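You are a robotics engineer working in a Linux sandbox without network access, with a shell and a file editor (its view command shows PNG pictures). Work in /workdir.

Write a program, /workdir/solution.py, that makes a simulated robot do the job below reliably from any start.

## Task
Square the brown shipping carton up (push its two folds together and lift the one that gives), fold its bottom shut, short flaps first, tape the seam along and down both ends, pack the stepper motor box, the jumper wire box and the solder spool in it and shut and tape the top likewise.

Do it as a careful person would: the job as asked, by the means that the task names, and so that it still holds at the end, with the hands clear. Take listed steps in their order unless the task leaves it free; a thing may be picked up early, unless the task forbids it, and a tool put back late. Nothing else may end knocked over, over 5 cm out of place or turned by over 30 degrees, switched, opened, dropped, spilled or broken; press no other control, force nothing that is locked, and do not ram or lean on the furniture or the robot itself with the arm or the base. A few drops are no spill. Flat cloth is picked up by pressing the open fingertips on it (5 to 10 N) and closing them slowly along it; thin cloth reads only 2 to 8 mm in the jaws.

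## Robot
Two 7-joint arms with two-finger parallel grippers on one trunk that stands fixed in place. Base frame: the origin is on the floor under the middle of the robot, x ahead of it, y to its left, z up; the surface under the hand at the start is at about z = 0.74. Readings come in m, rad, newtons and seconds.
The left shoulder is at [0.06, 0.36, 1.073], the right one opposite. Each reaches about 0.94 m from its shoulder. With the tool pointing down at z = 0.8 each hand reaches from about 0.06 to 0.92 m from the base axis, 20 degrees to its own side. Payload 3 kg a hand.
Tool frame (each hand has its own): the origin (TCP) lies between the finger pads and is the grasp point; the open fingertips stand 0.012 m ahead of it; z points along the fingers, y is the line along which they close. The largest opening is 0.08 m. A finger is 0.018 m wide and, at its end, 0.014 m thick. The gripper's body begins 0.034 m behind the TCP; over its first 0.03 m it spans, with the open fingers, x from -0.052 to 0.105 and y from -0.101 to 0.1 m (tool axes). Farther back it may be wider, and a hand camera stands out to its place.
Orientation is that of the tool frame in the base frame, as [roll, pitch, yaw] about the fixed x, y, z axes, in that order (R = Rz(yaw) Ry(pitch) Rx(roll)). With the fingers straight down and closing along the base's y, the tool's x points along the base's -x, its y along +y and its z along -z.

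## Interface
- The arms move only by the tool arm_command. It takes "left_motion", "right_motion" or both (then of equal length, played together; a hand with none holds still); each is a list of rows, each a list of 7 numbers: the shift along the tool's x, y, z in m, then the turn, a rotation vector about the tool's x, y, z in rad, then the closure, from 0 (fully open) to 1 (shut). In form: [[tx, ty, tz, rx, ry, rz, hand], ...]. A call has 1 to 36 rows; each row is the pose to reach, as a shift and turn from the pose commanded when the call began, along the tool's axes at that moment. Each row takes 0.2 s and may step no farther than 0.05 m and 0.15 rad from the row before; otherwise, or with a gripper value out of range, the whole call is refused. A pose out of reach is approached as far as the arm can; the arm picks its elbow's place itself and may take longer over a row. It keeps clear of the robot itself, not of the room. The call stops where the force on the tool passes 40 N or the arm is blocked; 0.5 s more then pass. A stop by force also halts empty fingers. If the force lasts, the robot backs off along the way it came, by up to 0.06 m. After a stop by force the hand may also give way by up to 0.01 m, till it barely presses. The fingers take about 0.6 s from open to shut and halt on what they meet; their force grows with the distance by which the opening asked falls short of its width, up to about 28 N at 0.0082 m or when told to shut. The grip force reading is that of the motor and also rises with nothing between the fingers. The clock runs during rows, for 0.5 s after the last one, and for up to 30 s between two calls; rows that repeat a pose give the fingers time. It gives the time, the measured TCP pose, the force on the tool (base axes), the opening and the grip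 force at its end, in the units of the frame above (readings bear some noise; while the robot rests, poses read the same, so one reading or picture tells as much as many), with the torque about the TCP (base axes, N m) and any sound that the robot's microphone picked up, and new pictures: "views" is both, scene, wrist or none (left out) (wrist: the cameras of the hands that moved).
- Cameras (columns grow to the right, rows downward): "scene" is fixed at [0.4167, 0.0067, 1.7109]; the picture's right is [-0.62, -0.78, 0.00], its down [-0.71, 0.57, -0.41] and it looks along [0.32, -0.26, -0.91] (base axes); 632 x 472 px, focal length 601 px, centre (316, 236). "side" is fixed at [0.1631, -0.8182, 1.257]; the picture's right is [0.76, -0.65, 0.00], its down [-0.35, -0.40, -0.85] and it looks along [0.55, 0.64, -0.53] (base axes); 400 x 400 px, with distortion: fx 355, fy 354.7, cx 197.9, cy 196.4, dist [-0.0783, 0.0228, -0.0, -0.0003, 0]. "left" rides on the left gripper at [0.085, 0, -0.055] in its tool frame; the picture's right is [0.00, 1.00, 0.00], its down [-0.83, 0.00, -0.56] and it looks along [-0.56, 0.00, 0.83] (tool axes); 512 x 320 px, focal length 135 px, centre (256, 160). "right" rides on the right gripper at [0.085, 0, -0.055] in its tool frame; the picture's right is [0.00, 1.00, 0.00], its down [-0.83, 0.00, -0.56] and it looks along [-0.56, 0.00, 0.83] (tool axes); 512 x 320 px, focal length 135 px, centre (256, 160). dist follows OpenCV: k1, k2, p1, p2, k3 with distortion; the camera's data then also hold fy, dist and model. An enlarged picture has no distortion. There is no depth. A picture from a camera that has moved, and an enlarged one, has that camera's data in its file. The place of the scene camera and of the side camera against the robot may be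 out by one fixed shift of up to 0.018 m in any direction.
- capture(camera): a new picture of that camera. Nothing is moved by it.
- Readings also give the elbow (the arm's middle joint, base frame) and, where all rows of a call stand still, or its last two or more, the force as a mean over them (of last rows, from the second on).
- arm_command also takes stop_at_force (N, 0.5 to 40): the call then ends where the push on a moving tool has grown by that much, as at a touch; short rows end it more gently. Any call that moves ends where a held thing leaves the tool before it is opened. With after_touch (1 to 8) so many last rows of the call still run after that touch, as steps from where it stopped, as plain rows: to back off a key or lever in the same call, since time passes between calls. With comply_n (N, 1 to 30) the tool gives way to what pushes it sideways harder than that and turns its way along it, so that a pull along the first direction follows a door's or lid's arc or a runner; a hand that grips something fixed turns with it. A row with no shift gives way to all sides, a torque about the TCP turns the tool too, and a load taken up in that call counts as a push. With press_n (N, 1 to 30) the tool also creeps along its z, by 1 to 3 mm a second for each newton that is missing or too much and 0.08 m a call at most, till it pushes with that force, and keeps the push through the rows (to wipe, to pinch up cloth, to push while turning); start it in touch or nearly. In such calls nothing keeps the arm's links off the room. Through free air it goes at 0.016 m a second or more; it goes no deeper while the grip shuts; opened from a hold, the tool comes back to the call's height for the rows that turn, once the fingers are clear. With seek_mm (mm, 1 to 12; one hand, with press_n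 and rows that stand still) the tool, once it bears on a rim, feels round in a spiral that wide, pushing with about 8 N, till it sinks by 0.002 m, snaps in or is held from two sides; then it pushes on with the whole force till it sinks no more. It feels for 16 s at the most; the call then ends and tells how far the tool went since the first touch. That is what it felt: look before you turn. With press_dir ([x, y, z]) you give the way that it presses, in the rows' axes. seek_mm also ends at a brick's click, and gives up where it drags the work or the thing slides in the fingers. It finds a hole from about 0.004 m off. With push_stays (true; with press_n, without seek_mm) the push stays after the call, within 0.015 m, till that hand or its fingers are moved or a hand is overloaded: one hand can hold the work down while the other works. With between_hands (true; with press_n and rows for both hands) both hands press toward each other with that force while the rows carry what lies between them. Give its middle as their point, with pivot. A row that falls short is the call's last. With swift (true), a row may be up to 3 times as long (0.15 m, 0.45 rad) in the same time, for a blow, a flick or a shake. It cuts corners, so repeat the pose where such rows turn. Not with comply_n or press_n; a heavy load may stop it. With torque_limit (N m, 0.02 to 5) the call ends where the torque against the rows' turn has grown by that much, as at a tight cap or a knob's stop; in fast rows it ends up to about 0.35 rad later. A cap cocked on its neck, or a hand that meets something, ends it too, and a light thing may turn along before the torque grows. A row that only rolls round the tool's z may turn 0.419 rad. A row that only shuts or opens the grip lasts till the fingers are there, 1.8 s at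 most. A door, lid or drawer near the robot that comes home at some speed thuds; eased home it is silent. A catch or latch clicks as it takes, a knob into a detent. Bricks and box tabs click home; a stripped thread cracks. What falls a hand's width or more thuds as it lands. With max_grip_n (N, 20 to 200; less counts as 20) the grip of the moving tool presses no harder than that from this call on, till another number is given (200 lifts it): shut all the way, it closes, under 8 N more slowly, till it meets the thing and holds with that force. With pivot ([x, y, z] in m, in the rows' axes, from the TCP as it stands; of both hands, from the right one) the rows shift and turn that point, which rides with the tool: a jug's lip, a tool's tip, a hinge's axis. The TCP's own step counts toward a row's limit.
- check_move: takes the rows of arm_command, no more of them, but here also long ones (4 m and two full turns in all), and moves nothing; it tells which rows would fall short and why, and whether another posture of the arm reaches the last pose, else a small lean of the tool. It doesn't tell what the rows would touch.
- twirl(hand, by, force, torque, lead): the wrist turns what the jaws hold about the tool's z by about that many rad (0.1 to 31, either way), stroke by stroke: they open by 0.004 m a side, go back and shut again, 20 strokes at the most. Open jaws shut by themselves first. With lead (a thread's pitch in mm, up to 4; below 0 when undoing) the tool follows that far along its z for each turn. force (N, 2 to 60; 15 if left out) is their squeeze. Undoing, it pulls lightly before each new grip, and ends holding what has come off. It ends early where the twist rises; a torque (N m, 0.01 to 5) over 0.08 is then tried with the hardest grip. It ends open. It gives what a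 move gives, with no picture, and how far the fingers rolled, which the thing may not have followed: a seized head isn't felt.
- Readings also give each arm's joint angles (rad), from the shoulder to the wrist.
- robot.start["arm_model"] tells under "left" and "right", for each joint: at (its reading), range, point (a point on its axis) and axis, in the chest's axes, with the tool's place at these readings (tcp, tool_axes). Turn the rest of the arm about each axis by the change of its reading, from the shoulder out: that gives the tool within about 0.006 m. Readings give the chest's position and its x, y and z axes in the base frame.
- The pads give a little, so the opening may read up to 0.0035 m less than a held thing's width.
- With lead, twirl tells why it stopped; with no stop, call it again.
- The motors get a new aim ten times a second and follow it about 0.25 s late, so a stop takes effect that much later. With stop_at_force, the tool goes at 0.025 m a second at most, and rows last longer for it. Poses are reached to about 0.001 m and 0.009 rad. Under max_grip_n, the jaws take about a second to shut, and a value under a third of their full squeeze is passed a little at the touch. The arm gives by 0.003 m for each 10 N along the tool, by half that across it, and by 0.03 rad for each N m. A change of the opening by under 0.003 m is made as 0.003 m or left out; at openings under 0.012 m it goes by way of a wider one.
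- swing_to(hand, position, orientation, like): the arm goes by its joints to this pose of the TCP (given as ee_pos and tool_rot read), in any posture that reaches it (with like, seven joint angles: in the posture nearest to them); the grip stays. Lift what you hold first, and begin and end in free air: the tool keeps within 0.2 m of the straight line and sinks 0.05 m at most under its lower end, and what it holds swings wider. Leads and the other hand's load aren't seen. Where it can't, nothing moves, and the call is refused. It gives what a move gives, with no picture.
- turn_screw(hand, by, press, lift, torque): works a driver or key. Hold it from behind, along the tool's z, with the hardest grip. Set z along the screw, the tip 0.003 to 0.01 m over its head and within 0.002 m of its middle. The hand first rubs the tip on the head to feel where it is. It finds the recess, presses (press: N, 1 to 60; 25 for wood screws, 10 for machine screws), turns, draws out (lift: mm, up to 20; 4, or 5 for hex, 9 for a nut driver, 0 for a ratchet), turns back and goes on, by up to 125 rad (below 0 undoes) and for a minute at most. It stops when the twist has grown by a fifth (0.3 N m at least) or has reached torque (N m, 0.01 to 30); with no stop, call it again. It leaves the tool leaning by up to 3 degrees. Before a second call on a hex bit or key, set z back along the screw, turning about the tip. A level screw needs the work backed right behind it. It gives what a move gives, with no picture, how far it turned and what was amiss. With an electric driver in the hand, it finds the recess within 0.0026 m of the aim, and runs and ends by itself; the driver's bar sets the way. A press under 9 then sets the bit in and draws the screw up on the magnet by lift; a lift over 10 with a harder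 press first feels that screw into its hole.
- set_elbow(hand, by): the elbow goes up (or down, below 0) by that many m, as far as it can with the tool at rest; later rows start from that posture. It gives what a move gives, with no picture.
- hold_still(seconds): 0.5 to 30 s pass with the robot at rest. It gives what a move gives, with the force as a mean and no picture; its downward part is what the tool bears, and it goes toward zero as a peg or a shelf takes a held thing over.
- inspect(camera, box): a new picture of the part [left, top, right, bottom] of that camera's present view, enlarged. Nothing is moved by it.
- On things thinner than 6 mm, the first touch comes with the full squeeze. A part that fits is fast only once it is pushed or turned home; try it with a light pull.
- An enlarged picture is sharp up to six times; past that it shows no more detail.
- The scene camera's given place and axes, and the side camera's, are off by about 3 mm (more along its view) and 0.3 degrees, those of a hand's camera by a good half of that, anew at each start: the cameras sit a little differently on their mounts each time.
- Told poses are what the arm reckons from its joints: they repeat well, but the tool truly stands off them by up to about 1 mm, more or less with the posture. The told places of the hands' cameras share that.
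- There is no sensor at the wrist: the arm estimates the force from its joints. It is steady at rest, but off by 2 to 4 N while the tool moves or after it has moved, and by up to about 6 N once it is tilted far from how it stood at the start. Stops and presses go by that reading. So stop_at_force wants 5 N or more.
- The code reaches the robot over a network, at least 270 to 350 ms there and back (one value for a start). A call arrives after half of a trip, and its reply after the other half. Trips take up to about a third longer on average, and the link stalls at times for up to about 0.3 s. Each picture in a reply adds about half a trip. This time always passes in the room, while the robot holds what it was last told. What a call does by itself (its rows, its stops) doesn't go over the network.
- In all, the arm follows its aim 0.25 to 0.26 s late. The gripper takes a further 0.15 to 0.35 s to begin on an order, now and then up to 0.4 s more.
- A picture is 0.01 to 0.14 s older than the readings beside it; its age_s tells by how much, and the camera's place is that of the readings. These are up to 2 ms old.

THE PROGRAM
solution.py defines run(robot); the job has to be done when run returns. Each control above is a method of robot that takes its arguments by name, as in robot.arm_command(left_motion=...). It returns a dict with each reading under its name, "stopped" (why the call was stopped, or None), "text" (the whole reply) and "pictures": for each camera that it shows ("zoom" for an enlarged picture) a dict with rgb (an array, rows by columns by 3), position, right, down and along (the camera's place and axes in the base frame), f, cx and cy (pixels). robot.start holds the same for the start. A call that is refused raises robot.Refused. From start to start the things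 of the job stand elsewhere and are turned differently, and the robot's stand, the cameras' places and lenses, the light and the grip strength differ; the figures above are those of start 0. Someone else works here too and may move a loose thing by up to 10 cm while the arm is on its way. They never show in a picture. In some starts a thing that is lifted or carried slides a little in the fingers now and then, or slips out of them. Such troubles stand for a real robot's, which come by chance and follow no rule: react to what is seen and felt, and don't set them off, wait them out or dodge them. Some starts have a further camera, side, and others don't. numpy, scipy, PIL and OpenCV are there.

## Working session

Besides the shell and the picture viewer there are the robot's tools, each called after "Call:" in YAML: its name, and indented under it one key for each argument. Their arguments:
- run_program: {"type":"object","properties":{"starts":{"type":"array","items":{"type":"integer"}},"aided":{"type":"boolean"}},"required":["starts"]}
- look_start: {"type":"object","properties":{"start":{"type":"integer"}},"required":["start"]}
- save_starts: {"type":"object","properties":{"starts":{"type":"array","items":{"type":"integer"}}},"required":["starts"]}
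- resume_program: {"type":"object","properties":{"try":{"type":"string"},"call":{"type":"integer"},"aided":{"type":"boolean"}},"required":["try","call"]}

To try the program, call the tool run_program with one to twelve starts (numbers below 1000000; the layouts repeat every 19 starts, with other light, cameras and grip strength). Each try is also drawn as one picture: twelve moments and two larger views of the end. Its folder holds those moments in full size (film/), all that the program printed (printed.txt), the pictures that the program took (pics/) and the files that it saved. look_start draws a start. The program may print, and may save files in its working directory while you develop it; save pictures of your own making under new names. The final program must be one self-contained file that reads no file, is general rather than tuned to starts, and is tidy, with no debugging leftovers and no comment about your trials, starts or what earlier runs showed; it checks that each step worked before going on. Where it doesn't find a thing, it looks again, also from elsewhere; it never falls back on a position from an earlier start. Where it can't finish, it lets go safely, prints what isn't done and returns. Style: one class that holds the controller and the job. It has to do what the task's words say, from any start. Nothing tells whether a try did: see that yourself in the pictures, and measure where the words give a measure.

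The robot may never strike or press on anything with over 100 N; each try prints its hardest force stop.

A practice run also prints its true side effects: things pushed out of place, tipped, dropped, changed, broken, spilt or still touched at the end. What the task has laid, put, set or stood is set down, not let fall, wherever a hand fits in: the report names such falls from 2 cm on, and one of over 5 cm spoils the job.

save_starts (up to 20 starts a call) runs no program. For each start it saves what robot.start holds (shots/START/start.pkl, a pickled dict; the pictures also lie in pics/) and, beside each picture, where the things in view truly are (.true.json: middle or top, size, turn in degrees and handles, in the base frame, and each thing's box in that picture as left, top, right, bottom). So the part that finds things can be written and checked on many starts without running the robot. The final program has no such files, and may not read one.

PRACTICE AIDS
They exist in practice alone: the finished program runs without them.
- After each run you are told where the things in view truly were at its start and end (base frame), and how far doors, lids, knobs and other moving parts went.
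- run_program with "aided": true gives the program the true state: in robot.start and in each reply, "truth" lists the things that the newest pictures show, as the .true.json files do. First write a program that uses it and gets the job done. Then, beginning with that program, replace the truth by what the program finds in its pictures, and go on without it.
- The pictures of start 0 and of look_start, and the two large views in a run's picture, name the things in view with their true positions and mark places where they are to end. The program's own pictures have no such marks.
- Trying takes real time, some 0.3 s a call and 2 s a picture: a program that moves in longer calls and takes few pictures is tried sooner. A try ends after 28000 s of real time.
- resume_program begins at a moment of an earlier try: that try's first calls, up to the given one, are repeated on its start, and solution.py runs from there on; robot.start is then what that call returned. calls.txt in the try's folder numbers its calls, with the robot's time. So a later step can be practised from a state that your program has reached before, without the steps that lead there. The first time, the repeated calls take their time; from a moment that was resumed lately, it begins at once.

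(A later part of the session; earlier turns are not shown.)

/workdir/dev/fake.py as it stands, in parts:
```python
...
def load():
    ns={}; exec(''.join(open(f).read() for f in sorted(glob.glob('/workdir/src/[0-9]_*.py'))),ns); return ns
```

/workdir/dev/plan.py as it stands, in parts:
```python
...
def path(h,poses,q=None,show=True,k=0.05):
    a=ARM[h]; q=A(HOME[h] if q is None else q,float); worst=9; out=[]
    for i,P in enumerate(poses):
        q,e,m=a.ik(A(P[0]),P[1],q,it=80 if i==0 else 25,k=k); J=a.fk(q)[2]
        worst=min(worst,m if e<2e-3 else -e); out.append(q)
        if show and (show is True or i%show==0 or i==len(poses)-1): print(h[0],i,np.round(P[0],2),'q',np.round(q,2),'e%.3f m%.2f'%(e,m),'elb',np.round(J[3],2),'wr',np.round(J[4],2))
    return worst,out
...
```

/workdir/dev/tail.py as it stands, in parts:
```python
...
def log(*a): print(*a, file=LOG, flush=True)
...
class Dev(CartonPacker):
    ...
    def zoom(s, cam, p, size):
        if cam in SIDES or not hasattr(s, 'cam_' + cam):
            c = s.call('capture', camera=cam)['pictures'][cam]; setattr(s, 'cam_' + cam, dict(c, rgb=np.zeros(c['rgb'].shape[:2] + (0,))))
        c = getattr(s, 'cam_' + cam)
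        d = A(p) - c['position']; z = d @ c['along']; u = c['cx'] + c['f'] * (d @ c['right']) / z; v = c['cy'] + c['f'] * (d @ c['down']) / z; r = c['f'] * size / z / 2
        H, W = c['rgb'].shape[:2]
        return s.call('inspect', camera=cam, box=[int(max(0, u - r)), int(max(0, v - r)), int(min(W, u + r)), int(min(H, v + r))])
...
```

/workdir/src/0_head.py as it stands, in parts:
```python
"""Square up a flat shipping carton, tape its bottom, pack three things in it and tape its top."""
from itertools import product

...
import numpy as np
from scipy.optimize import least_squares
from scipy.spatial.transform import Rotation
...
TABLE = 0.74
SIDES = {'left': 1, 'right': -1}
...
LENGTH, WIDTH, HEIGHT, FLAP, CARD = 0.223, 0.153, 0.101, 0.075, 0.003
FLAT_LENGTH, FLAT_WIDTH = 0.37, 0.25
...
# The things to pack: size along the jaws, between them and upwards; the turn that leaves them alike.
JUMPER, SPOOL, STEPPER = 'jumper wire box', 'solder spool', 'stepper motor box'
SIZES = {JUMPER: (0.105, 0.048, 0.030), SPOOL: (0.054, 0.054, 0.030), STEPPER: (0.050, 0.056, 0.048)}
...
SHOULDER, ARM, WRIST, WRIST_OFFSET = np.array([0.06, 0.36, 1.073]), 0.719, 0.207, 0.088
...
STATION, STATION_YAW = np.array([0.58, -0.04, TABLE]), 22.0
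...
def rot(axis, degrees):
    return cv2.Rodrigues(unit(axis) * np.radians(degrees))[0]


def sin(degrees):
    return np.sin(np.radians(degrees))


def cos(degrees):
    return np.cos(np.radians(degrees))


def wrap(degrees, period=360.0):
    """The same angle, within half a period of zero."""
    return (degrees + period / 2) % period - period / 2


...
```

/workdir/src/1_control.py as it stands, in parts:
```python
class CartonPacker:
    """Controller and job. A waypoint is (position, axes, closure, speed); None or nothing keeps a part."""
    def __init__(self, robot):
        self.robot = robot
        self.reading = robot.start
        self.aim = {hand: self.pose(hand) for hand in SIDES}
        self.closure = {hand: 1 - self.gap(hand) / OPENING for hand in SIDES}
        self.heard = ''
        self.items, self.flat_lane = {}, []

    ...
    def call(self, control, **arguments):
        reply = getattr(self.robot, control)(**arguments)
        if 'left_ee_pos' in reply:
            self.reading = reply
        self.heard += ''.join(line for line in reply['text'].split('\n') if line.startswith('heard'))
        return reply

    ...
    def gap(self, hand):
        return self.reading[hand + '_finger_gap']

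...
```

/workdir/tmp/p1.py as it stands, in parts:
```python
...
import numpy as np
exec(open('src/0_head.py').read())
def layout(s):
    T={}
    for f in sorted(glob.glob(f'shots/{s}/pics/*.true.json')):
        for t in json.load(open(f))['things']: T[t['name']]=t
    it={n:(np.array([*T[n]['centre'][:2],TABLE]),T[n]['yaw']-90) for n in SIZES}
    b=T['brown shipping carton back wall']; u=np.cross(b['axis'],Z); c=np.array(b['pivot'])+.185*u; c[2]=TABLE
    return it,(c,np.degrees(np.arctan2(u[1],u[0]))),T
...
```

View /workdir/tmp/g.png

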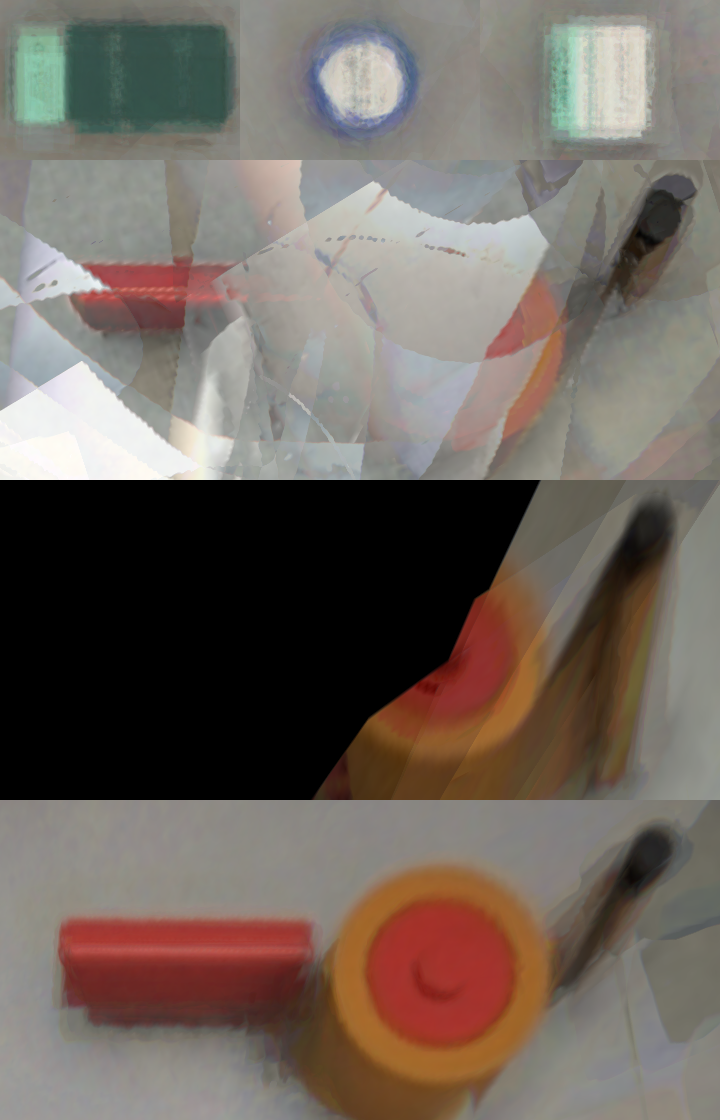

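```bash
cd /workdir; python3 - <<'P'
h=open('src/0_head.py').read()
h=h.replace("from scipy.optimize import least_squares","from scipy.optimize import minimize")
h=h.replace("JUMPER, SPOOL, STEPPER = 'jumper wire box', 'solder spool', 'stepper motor box'","JUMPER, SPOOL, STEPPER, GUN = 'jumper wire box', 'solder spool', 'stepper motor box', 'tape gun'")
h+='''def block(xs, ys, zs):
    return np.array(list(product(xs, ys, zs)), float)


def disc(x, y, z, radius):
    return np.array([(x + radius * cos(angle), y + radius * sin(angle), z) for angle in range(0, 360, 15)])


def placed(layers, x, y, yaw):
    """A model is a list of layers, each a colour and the convex parts that show it. This puts one on the table."""
    axes = rot(Z, yaw)
    return [(colour, [part @ axes.T + (x, y, TABLE) for part in parts]) for colour, parts in layers]


LOOKS = {
    JUMPER: [('dark green', [block((-0.0525, 0.0525), (-0.024, 0.024), (0, 0.03))]),
             ('mint', [block((-0.0525, -0.0265), (-0.024, 0.024), [0.03])])],
    SPOOL: [('blue', [disc(0, 0, 0.03, 0.027)]), ('pale', [disc(0, 0, 0.03, 0.0195)])],
    STEPPER: [('mint', [block((-0.025, -0.012), (-0.028, 0.028), [0.048])]),
              ('pale', [block((-0.025, 0.025), (-0.028, 0.028), [0.048])])],
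    GUN: [('red', [block((-0.06, 0.066), (-0.0115, 0.0115), (0.012, 0.044)), disc(0.128, 0.027, 0.055, 0.037)])]}


def lying_carton(x, y, yaw, wall):
    """The carton on its long side, its short walls raised by this angle; x, y are the middle of that side."""
    section = [(end * LENGTH / 2 - up * WIDTH * cos(wall), up * (CARD + WIDTH * abs(sin(wall))))
               for end, up in product((-1, 1), (0, 1))]
    return placed([('brown', [np.array([(u, side * FLAT_WIDTH / 2, z) for u, z in section for side in (-1, 1)])])], x, y, yaw)


def standing_carton(rim, x, y, yaw, skew, short, long):
    """The carton with its upper flaps turned in by these angles."""
    half = np.array([LENGTH + CARD, WIDTH + CARD]) / 2
    parts = [block((-half[0], half[0]), (-half[1], half[1]), (0, rim - TABLE))]
    for side, (axis, angle, hinge) in product((-1, 1), ((0, short, rim - CARD), (1, long, rim))):
        flap = np.array([(side * (half[axis] - reach * sin(angle)), end * (half[1 - axis] - CARD), hinge - TABLE + reach * cos(angle))
                         for reach, end in product((0, FLAP), (-1, 1))])
        parts.append(flap[:, [axis, 1 - axis, 2]])
    return placed([('brown', [part + np.outer(part[:, 1] * sin(skew), X) for part in parts])], x, y, yaw)


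def project(camera, points):
    offset = points - camera['position']
    depth = np.maximum(offset @ camera['along'], 0.005)[..., None]
    return offset @ np.transpose([camera['right'], camera['down']]) / depth * camera['f'] + (camera['cx'], camera['cy'])


def back_project(camera, pixel, height):
    ray = np.array([(pixel[0] - camera['cx']) / camera['f'], (pixel[1] - camera['cy']) / camera['f'], 1])
    ray = ray @ np.array([camera['right'], camera['down'], camera['along']])
    return camera['position'] + ray * (height - camera['position'][2]) / ray[2]


def silhouette(view, parts):
    mask = np.zeros(view['rgb'].shape[:2], np.uint8)
    for part in parts:
        corners = np.clip(project(view, part) - 0.5, -9000, 9000) * 16
        cv2.fillConvexPoly(mask, cv2.convexHull(corners.astype(np.int32)), 1, shift=4)
    return mask


def tints(picture):
    """The logarithms of red to green, of blue to green and of the brightness."""
    light = np.log(cv2.GaussianBlur(picture['rgb'].astype(np.float32), (0, 0), 0.8) + 4)
    return np.dstack([light[..., 0] - light[..., 1], light[..., 2] - light[..., 1], light.mean(axis=2)])


def colour_cast(picture):
    """The tint in which a camera shows the grey table."""
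    points = block(np.arange(0.42, 0.79, 0.01), np.arange(-0.6, 0.24, 0.01), [TABLE])
    pixels = project(picture, points).astype(int)
    pixels = pixels[(pixels >= 0).all(axis=1) & (pixels < picture['rgb'].shape[1::-1]).all(axis=1)]
    samples = tints(picture)[pixels[:, 1], pixels[:, 0]]
    samples = samples[samples[:, 2] > np.median(samples[:, 2]) - 0.8]
    warmth = samples[:, 0] - samples[:, 1]
    return np.median(samples[abs(warmth - np.percentile(warmth, 30)) < 0.08], axis=0) * [1, 1, 0]


def colour_maps(picture, cast, scale):
    """For each colour a map from -1 (not it) to 1; scale is the size of a pixel on the things."""
    red, blue, light = cv2.split(tints(picture) - np.float32(cast))
    coarse = cv2.resize(np.uint8(light * 40), None, fx=scale / 0.006, fy=scale / 0.006, interpolation=cv2.INTER_AREA)
    light -= cv2.resize(cv2.medianBlur(coarse, 27).astype(np.float32) + 0.5, light.shape[::-1]) / 40
    green, pale = (-red - 0.14) / 0.12, (light - 0.13) / 0.12
    mint = np.minimum(green, (light + 0.3) / 0.25)
    maps = {'brown': np.minimum.reduce([(red - blue - 0.26) / 0.2, (red - 0.02) / 0.1, (0.65 - red) / 0.15]),
            'red': (red + 0.6 * blue - 0.35) / 0.25, 'mint': mint, 'pale': np.maximum(pale, mint),
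            'dark green': np.maximum(green, (-light - 0.75) / 0.3), 'blue': (blue - red - 0.25) / 0.2}
    return {colour: cv2.GaussianBlur(np.clip(values, -1, 1), (0, 0), max(0.6, 0.0008 / scale)) for colour, values in maps.items()}


def match(views, layers):
    """The area of the right colour that a model covers in the views, less that of the wrong one."""
    total = 0.0
    for view, (colour, parts) in product(views, layers):
        mask = silhouette(view, parts)
        total += cv2.mean(view[colour], mask)[0] * cv2.countNonZero(mask) * view['scale'] ** 2
    return total


def likeness(views, layers):
    """From 0 to 1, how well a model's layers agree with the patches of their colours, as far as they are in sight."""
    shares = []
    for colour, parts in layers:
        common, union = 0, 1e-5
        for view in views:
            mask = silhouette(view, parts)
            near = cv2.dilate(mask, np.ones((1 + 2 * int(0.012 / view['scale']),) * 2)) > 0
            common += np.sum((mask > 0) & (view[colour] > 0)) * view['scale'] ** 2
            union += np.sum((mask > 0) & (view[colour] < 0) | near & (view[colour] > 0)) * view['scale'] ** 2
        shares.append(common / union)
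    return np.prod(shares) ** (1 / len(shares))


def fit(views, model, guess, steps):
    """The model's parameters that match the views best, sought from a guess; those with no step stay."""
    guess, steps = np.array(guess, float), np.diag(steps)[np.flatnonzero(steps)]
    for size in (1, 0.3):
        simplex = np.vstack([np.zeros(len(steps)), np.eye(len(steps))]) * size
        guess = guess + minimize(lambda change: -match(views, model(*(guess + change @ steps))), simplex[0], method='Nelder-Mead',
                                 options={'initial_simplex': simplex, 'xatol': 0.03, 'fatol': 1, 'maxfev': 300}).x @ steps
    return guess


'''
h=h.rstrip('\n')+'\n\n\n'
open('src/0_head.py','w').write(h)
P
python3 - <<'P'
import sys; sys.path.insert(0,'/workdir/dev')
from PIL import Image
import glob
for f in glob.glob('/workdir/runs/040_start2/pics/*zoom.png')+glob.glob('/workdir/runs/02*/pics/*zoom.png')[:6]: print(Image.open(f).size,end=' ')
import pickle; s=pickle.load(open('/workdir/shots/0/start.pkl','rb')); print(s.keys()); print({k:type(v) for k,v in s['pictures']['left'].items()})
P
tail -c 300 src/0_head.py; grep -n "def paced" -A4 src/0_head.py
```

```text
(400, 400) (632, 472) (400, 400) (400, 400) (400, 400) (400, 400) (400, 400) (400, 400) dict_keys(['stopped', 'text', 'time_s', 'left_ee_pos', 'left_tool_rot', 'left_force', 'left_wrist_torque', 'left_finger_gap', 'left_grasp_force', 'left_joint angles', 'left_elbow', 'right_ee_pos', 'right_tool_rot', 'right_force', 'right_wrist_torque', 'right_finger_gap', 'right_grasp_force', 'right_joint angles', 'right_elbow', 'chest position', 'chest axes', 'pictures', 'arm_model'])
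{'position': <class 'numpy.ndarray'>, 'right': <class 'numpy.ndarray'>, 'down': <class 'numpy.ndarray'>, 'along': <class 'numpy.ndarray'>, 'f': <class 'float'>, 'cx': <class 'float'>, 'cy': <class 'float'>, 'age_s': <class 'float'>, 'rgb': <class 'numpy.ndarray'>}
p.eye(len(steps))]) * size
        guess = guess + minimize(lambda change: -match(views, model(*(guess + change @ steps))), simplex[0], method='Nelder-Mead',
                                 options={'initial_simplex': simplex, 'xatol': 0.03, 'fatol': 1, 'maxfev': 300}).x @ steps
    return guess


144:def paced(speed, *pairs):
145-    """Waypoints of both hands, to be reached at this speed."""
146-    return [[(*pose, None, None)[:3] + (speed,) for pose in pair] for pair in pairs]
147-def block(xs, ys, zs):
148-    return np.array(list(product(xs, ys, zs)), float)
```

```bash
cd /workdir; python3 - <<'P'
import os
h=open('src/0_head.py').read()
i=h.index('def block(')
open('src/0_head.py','w').write(h[:i].rstrip('\n')+'\n\n\n')
s=h[i:]
s=s.replace("    GUN: [(","    FLAT: [('brown', [block((-FLAT_LENGTH / 2, FLAT_LENGTH / 2), (-FLAT_WIDTH / 2, FLAT_WIDTH / 2), (0.002, 0.009))])],\n    GUN: [(")
for a,b in(('4_items','5_items'),('3_steps','4_steps'),('1_control','2_control')): os.rename(f'src/{a}.py',f'src/{b}.py')
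open('src/1_sight.py','w').write(s)
h=open('src/0_head.py').read()
h=h.replace("JUMPER, SPOOL, STEPPER, GUN = 'jumper wire box', 'solder spool', 'stepper motor box', 'tape gun'","JUMPER, SPOOL, STEPPER, GUN, FLAT = 'jumper wire box', 'solder spool', 'stepper motor box', 'tape gun', 'flat carton'")
h=h.replace("from itertools import product","from functools import partial\nfrom itertools import product")
open('src/0_head.py','w').write(h)
P
cat > src/3_vision.py <<'P'

    # ------------------------------------------------------------------ looking

    def learn_cameras(self):
        """Notes each camera's colour cast and how it sits on its hand."""
        for name in ('scene', *SIDES):
            picture = self.call('capture', camera=name)['pictures'][name]
            self.cameras[name] = {key: picture[key] for key in ('position', 'right', 'down', 'along', 'f', 'cx', 'cy')}
            self.cameras[name].update(cast=colour_cast(picture), size=picture['rgb'].shape[1::-1],
                                      pose=self.pose(name) if name in SIDES else None)

    def camera(self, name):
        camera = self.cameras[name]
        if name not in SIDES:
            return camera
        (then, first), (now, axes) = camera['pose'], self.pose(name)
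        turn = axes @ first.T
        return dict(camera, position=now + turn @ (camera['position'] - then),
                    **{key: turn @ camera[key] for key in ('right', 'down', 'along')})

    def robot_parts(self, camera):
        """The parts of the robot that can hide things from this camera."""
        parts = []
        for hand, side in SIDES.items():
            (tcp, axes), half = self.pose(hand), self.gap(hand) / 2
            tool = [np.r_[block((-0.011, 0.011), (way * (half - 0.001), way * (half + 0.016)), [0.013]),
                          block((-0.014, 0.014), (way * (half - 0.001), way * (half + 0.03)), [-0.036])] for way in (1, -1)]
            tool.append(block((-0.05, 0.026), (-0.104, 0.104), (-0.1, -0.034)))
            if hand != camera:
                tool += [block((0.03, 0.108), (-0.045, 0.045), (-0.08, -0.03)), block((-0.055, 0.055), (-0.055, 0.055), (-0.3, -0.1))]
                joints = tcp - axes[:, 2] * WRIST, self.reading[hand + '_elbow'], SHOULDER * [1, side, 1]
                parts += [np.vstack([block(*[(-0.065, 0.065)] * 3) + joint for joint in pair]) for pair in zip(joints, joints[1:])]
            parts += [tcp + part @ axes.T for part in tool]
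        eye = self.camera(camera)
        return [part for part in parts if ((part - eye['position']) @ eye['along']).max() > 0.03]

    def view(self, name, around=None):
        """A new picture with its colour maps, in which the robot counts for nothing; enlarged round these points if given."""
        camera = self.camera(name)
        if around is None:
            picture, middle = self.call('capture', camera=name)['pictures'][name], STATION
        else:
            pixels, middle = np.clip(project(camera, around), 0, camera['size']), around.mean(axis=0)
            box = np.r_[pixels.min(axis=0), pixels.max(axis=0)].astype(int)
            if min(box[2:] - box[:2]) < 12:
                return None
            picture = self.call('inspect', camera=name, box=box.tolist())['pictures']['zoom']
        scale = np.clip((middle - camera['position']) @ camera['along'], 0.08, None) / picture['f']
        free = 1 - silhouette(picture, self.robot_parts(name))
        maps = {colour: values * free for colour, values in colour_maps(picture, camera['cast'], scale).items()}
        return dict(picture, scale=scale, **maps)

    def measure(self, model, guess, steps, cameras):
        """Fits a model that is near the guess to enlarged pictures. Gives its parameters and their likeness."""
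        points = np.vstack([part for _, parts in model(*guess) for part in parts])
        around = np.vstack([points + corner for corner in block((-0.04, 0.04), (-0.04, 0.04), [0])])
        self.views = [view for view in (self.view(name, around) for name in cameras) if view]
        found = fit(self.views, model, guess, steps) if self.views else guess
        return found, likeness(self.views, model(*found))

    def search(self, model, rest, steps, camera):
        """Seeks a model all over the table in one camera's picture. Gives its parameters and their likeness."""
        view = self.view(camera)
        colour, parts = model(*STATION[:2], 0, *rest)[0]
        area = cv2.countNonZero(silhouette(view, parts))
        _, _, stats, centres = cv2.connectedComponentsWithStats(np.uint8(view[colour] > 0))
        best = (None, 0)
        for centre in centres[1:][(stats[1:, 4] > area / 8) & (stats[1:, 4] < area * 8)]:
            guesses = [(*(back_project(view, centre + 0.5, part[:, 2].mean()) - part.mean(axis=0))[:2], yaw, *rest)
                       for yaw in range(0, 360, 20) for part in model(0, 0, yaw, *rest)[0][1][:2]]
            guess = max(guesses, key=lambda guess: match([view], model(*guess)))
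            if 0.25 < guess[0] < 1.05 and -0.95 < guess[1] < 0.34:
                found = fit([view], model, guess, steps)
                best = max(best, (found, likeness([view], model(*found))), key=lambda result: result[1])
        return best

    def flat_angle(self, x, y, yaw):
        """The way from the flat carton's raised fold to its other one, told by the slots between its flaps."""
        def slot(angle):
            points = block(np.arange(0.02, 0.05, 0.001), np.r_[-0.115:-0.06:0.005, 0.065:0.12:0.005], [0.008])
            depth = 0
            for view in self.views:
                pixels = np.float32(project(view, points @ rot(Z, -angle) + (x, y, TABLE)) - 0.5).reshape(30, -1, 2)
                profile = np.median(cv2.remap(tints(view)[..., 2], pixels, None, cv2.INTER_LINEAR), axis=1)
                depth += min(np.median(profile[:6]), np.median(profile[-6:])) - profile.min()
            return depth

        self.dbg = slot(yaw), slot(yaw + 180)
        return 90 + wrap(max((yaw, yaw + 180), key=slot) - 90)
P
sed -i "s/self.items, self.flat_lane = {}, \[\]/self.cameras, self.views = {}, []\n        self.items, self.flat_lane = {}, []/" src/2_control.py
cat > tmp/v1.py <<'P'
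import sys,time,pickle; sys.path.insert(0,'/workdir/dev'); sys.path.insert(0,'/workdir/tmp')
from fake import load
ns=load(); globals().update({k:v for k,v in ns.items() if k[0]!='_'})
from p1 import layout
np.set_printoptions(precision=1,suppress=True,linewidth=220)
class R:
    def __init__(s,n): s.start=pickle.load(open(f'shots/{n}/start.pkl','rb'))
    def capture(s,camera): return {'text':'','pictures':{camera:s.start['pictures'][camera]}}
    def inspect(s,camera,box):
        p=s.start['pictures'][camera]; H,W=p['rgb'].shape[:2]; k=min(W/(box[2]-box[0]),H/(box[3]-box[1])); c=np.array([box[0]+box[2],box[1]+box[3]])/2
        M=np.array([[k,0,W/2-k*c[0]+k/2-.5],[0,k,H/2-k*c[1]+k/2-.5]])
        return {'text':'','pictures':{'zoom':dict(p,rgb=cv2.warpAffine(p['rgb'],M,(W,H),flags=cv2.INTER_CUBIC),f=p['f']*k,cx=W/2+k*(p['cx']-c[0]),cy=H/2+k*(p['cy']-c[1]))}}
for s in eval(sys.argv[1]):
    it,flat,T=layout(s); b=CartonPacker(R(s)); b.learn_cameras(); o=f'{s:2d}'; t0=time.time()
    tr={n:(*it[n][0][:2],it[n][1]) for n in it}; tr[FLAT]=(*flat[0][:2],flat[1])
    if 'red tape gun' in T: g=T['red tape gun']; tr[GUN]=(*g['handles'][0][:2],g['yaw'])
    for n,t in tr.items():
        m=partial(placed,LOOKS[n]); st=(.02,.02,10) if n==FLAT else (.006,.006,10*(n!=SPOOL))
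        def err(f): return '%d,%d,%d'%(round((f[0]-t[0])*1e3),round((f[1]-t[1])*1e3),0 if n==SPOOL else round(wrap(f[2]-t[2],180 if n==FLAT else 360)))
        f,q=b.search(m,(),st,'right' if n==GUN else 'scene'); o+=f' |{n[:2]} '+(err(f) if f is not None else '-')+' q%d'%(q*100)
        f,q=b.measure(m,f if q>.4 else t,st,{FLAT:SIDES,GUN:['right']}.get(n,['left'])); o+=' > '+err(f)+' q%d'%(q*100)
        if n==FLAT: o+=' a%d'%wrap(b.flat_angle(*f)-t[2])+' %.2f/%.2f'%b.dbg
    print(o,'%.0fs'%(time.time()-t0),flush=True)
P
export OMP_NUM_THREADS=1; (python3 tmp/v1.py "range(0,10)" > tmp/o1 2>&1 &  python3 tmp/v1.py "range(10,20)" > tmp/o2 2>&1; wait); cat tmp/o1 tmp/o2
```

```text
 0 |ju 79,195,120 q69 > 10,189,132 q65 |so -5,2,0 q56 > -5,1,0 q41 |st -6,1,0 q90 > -2,0,-2 q72 |fl -7,-5,0 q98 > 12,2,0 q83 a0 0.67/0.01 1s
 1 |ju 9,5,0 q93 > -1,-1,1 q92 |so 6,6,0 q60 > 0,-1,0 q58 |st 9,3,1 q91 > -2,2,0 q83 |fl 6,4,0 q97 > -4,2,0 q98 a0 0.04/0.79 |ta 1,0,1 q89 > 1,0,1 q90 1s
 2 |ju 0,-2,1 q94 > 0,1,0 q93 |so 1,-3,0 q59 > -5,4,0 q45 |st 1,-4,1 q91 > -6,2,5 q79 |fl 2,-8,1 q93 > -2,-1,0 q88 a0 1.70/0.02 1s
 3 |ju 1,1,0 q93 > -1,-1,-1 q90 |so -1,-1,0 q56 > -4,1,0 q43 |st 0,-1,1 q93 > 0,0,0 q90 |fl 2,-5,1 q86 > 1,-1,1 q89 a0 1.61/0.01 1s
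 4 |ju -5,0,0 q94 > -1,-1,1 q86 |so 113,-105,0 q15 > -3,-2,0 q50 |st -7,1,1 q93 > -3,-1,0 q90 |fl -9,-5,0 q98 > -1,-3,0 q84 a0 0.91/0.02 |ta 3,2,1 q91 > 3,2,0 q91 1s
 5 |ju 3,8,1 q92 > -2,4,0 q92 |so -2,7,0 q61 > -2,4,0 q49 |st -1,8,0 q90 > -3,3,0 q90 |fl 1,4,0 q97 > 0,0,0 q93 a0 2.12/0.02 1s
 6 |ju 5,9,0 q92 > 3,1,-2 q79 |so -426,235,0 q77 > -426,235,0 q0 |st 2,9,0 q92 > 5,3,-1 q8 |fl 2,7,0 q93 > 0,-2,0 q95 a0 2.91/0.01 |ta 3,0,1 q87 > 3,-1,1 q89 1s
 7 |ju 127,-47,160 q7 > 1,0,0 q93 |so -182,39,0 q55 > -178,29,0 q52 |st -4,10,0 q93 > 0,0,1 q79 |fl -4,7,0 q97 > 7,1,0 q93 a0 1.10/0.01 |ta 5,3,3 q90 > 5,5,1 q90 1s
 8 |ju 4,0,0 q94 > -3,-1,1 q84 |so 2,-1,0 q58 > -5,1,0 q47 |st 4,0,-1 q92 > -4,0,1 q80 |fl 3,-4,0 q98 > 2,1,1 q88 a0 0.90/0.03 1s
 9 |ju 4,0,1 q96 > 3,-2,0 q85 |so -88,44,0 q40 > -83,49,0 q37 |st 0,2,3 q94 > 1,1,0 q81 |fl 2,-4,0 q89 > -3,-3,0 q96 a0 1.60/0.01 |ta -2,-2,0 q89 > -2,-2,0 q89 1s
10 |ju 3,6,1 q92 > -2,1,1 q84 |so 2,2,0 q61 > -3,1,0 q49 |st 4,2,1 q90 > -2,-1,0 q77 |fl 2,2,0 q98 > -1,-1,0 q96 a0 0.71/0.01 |ta 3,0,1 q91 > 2,0,1 q91 1s
11 |ju 11,-6,0 q94 > 0,-1,-1 q88 |so - q0 > -5,1,0 q52 |st 8,-97,-46 q48 > -2,-88,-48 q43 |fl 12,-8,0 q98 > 1,-1,0 q96 a0 0.36/0.02 |ta 2,1,0 q88 > 2,1,-1 q91 1s
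12 |ju - q0 > 0,0,-1 q90 |so 3,6,0 q58 > -6,1,0 q42 |st 3,7,1 q92 > 0,1,0 q82 |fl 1,4,0 q89 > -1,-2,0 q96 a0 0.57/0.04 |ta 1,-3,0 q91 > 0,-3,0 q91 0s
13 |ju -5,-2,-2 q93 > 5,1,0 q77 |so -7,-2,0 q54 > -6,0,0 q43 |st -8,-3,-1 q88 > 1,0,0 q87 |fl -10,-4,-1 q89 > 5,0,0 q90 a-179 1.21/2.95 1s
14 |ju - q0 > 4,0,-1 q86 |so 9,6,0 q58 > 1,1,0 q52 |st 11,6,-1 q92 > 2,0,-2 q85 |fl 10,4,1 q93 > -1,1,1 q96 a0 0.79/0.01 |ta 1,1,0 q92 > 2,1,1 q91 0s
15 |ju 1,-5,0 q95 > 0,3,0 q91 |so -5,-5,0 q61 > -1,3,0 q53 |st 24,-98,-129 q56 > 23,-89,-132 q46 |fl -1,-8,0 q97 > 0,1,0 q96 a0 1.29/0.04 |ta 4,-1,0 q87 > 4,-2,0 q89 1s
16 |ju -4,5,-1 q93 > 0,0,0 q95 |so 0,3,0 q59 > -5,1,0 q41 |st 1,4,0 q89 > -2,0,1 q74 |fl -3,0,-1 q97 > 0,-3,0 q97 a0 0.76/0.02 1s
17 |ju -137,-184,-93 q20 > 2,-2,0 q90 |so - q0 > 0,-1,0 q48 |st 6,1,1 q77 > 0,-1,0 q90 |fl 7,0,0 q97 > -2,-2,0 q96 a0 0.60/0.04 |ta 1,1,2 q90 > 0,1,1 q92 0s
18 |ju 3,2,0 q95 > 0,-1,0 q92 |so 2,2,0 q45 > -1,-1,0 q53 |st 1,3,-1 q92 > 0,-1,-1 q91 |fl 1,-1,0 q96 > -3,-1,0 q93 a0 2.72/0.00 1s
19 |ju -5,8,1 q97 > 5,3,-1 q87 |so -5,6,0 q59 > -4,3,0 q43 |st -5,5,0 q89 > 1,2,-1 q91 |fl -4,0,1 q98 > 3,0,0 q96 a0 0.74/0.01 1s
```

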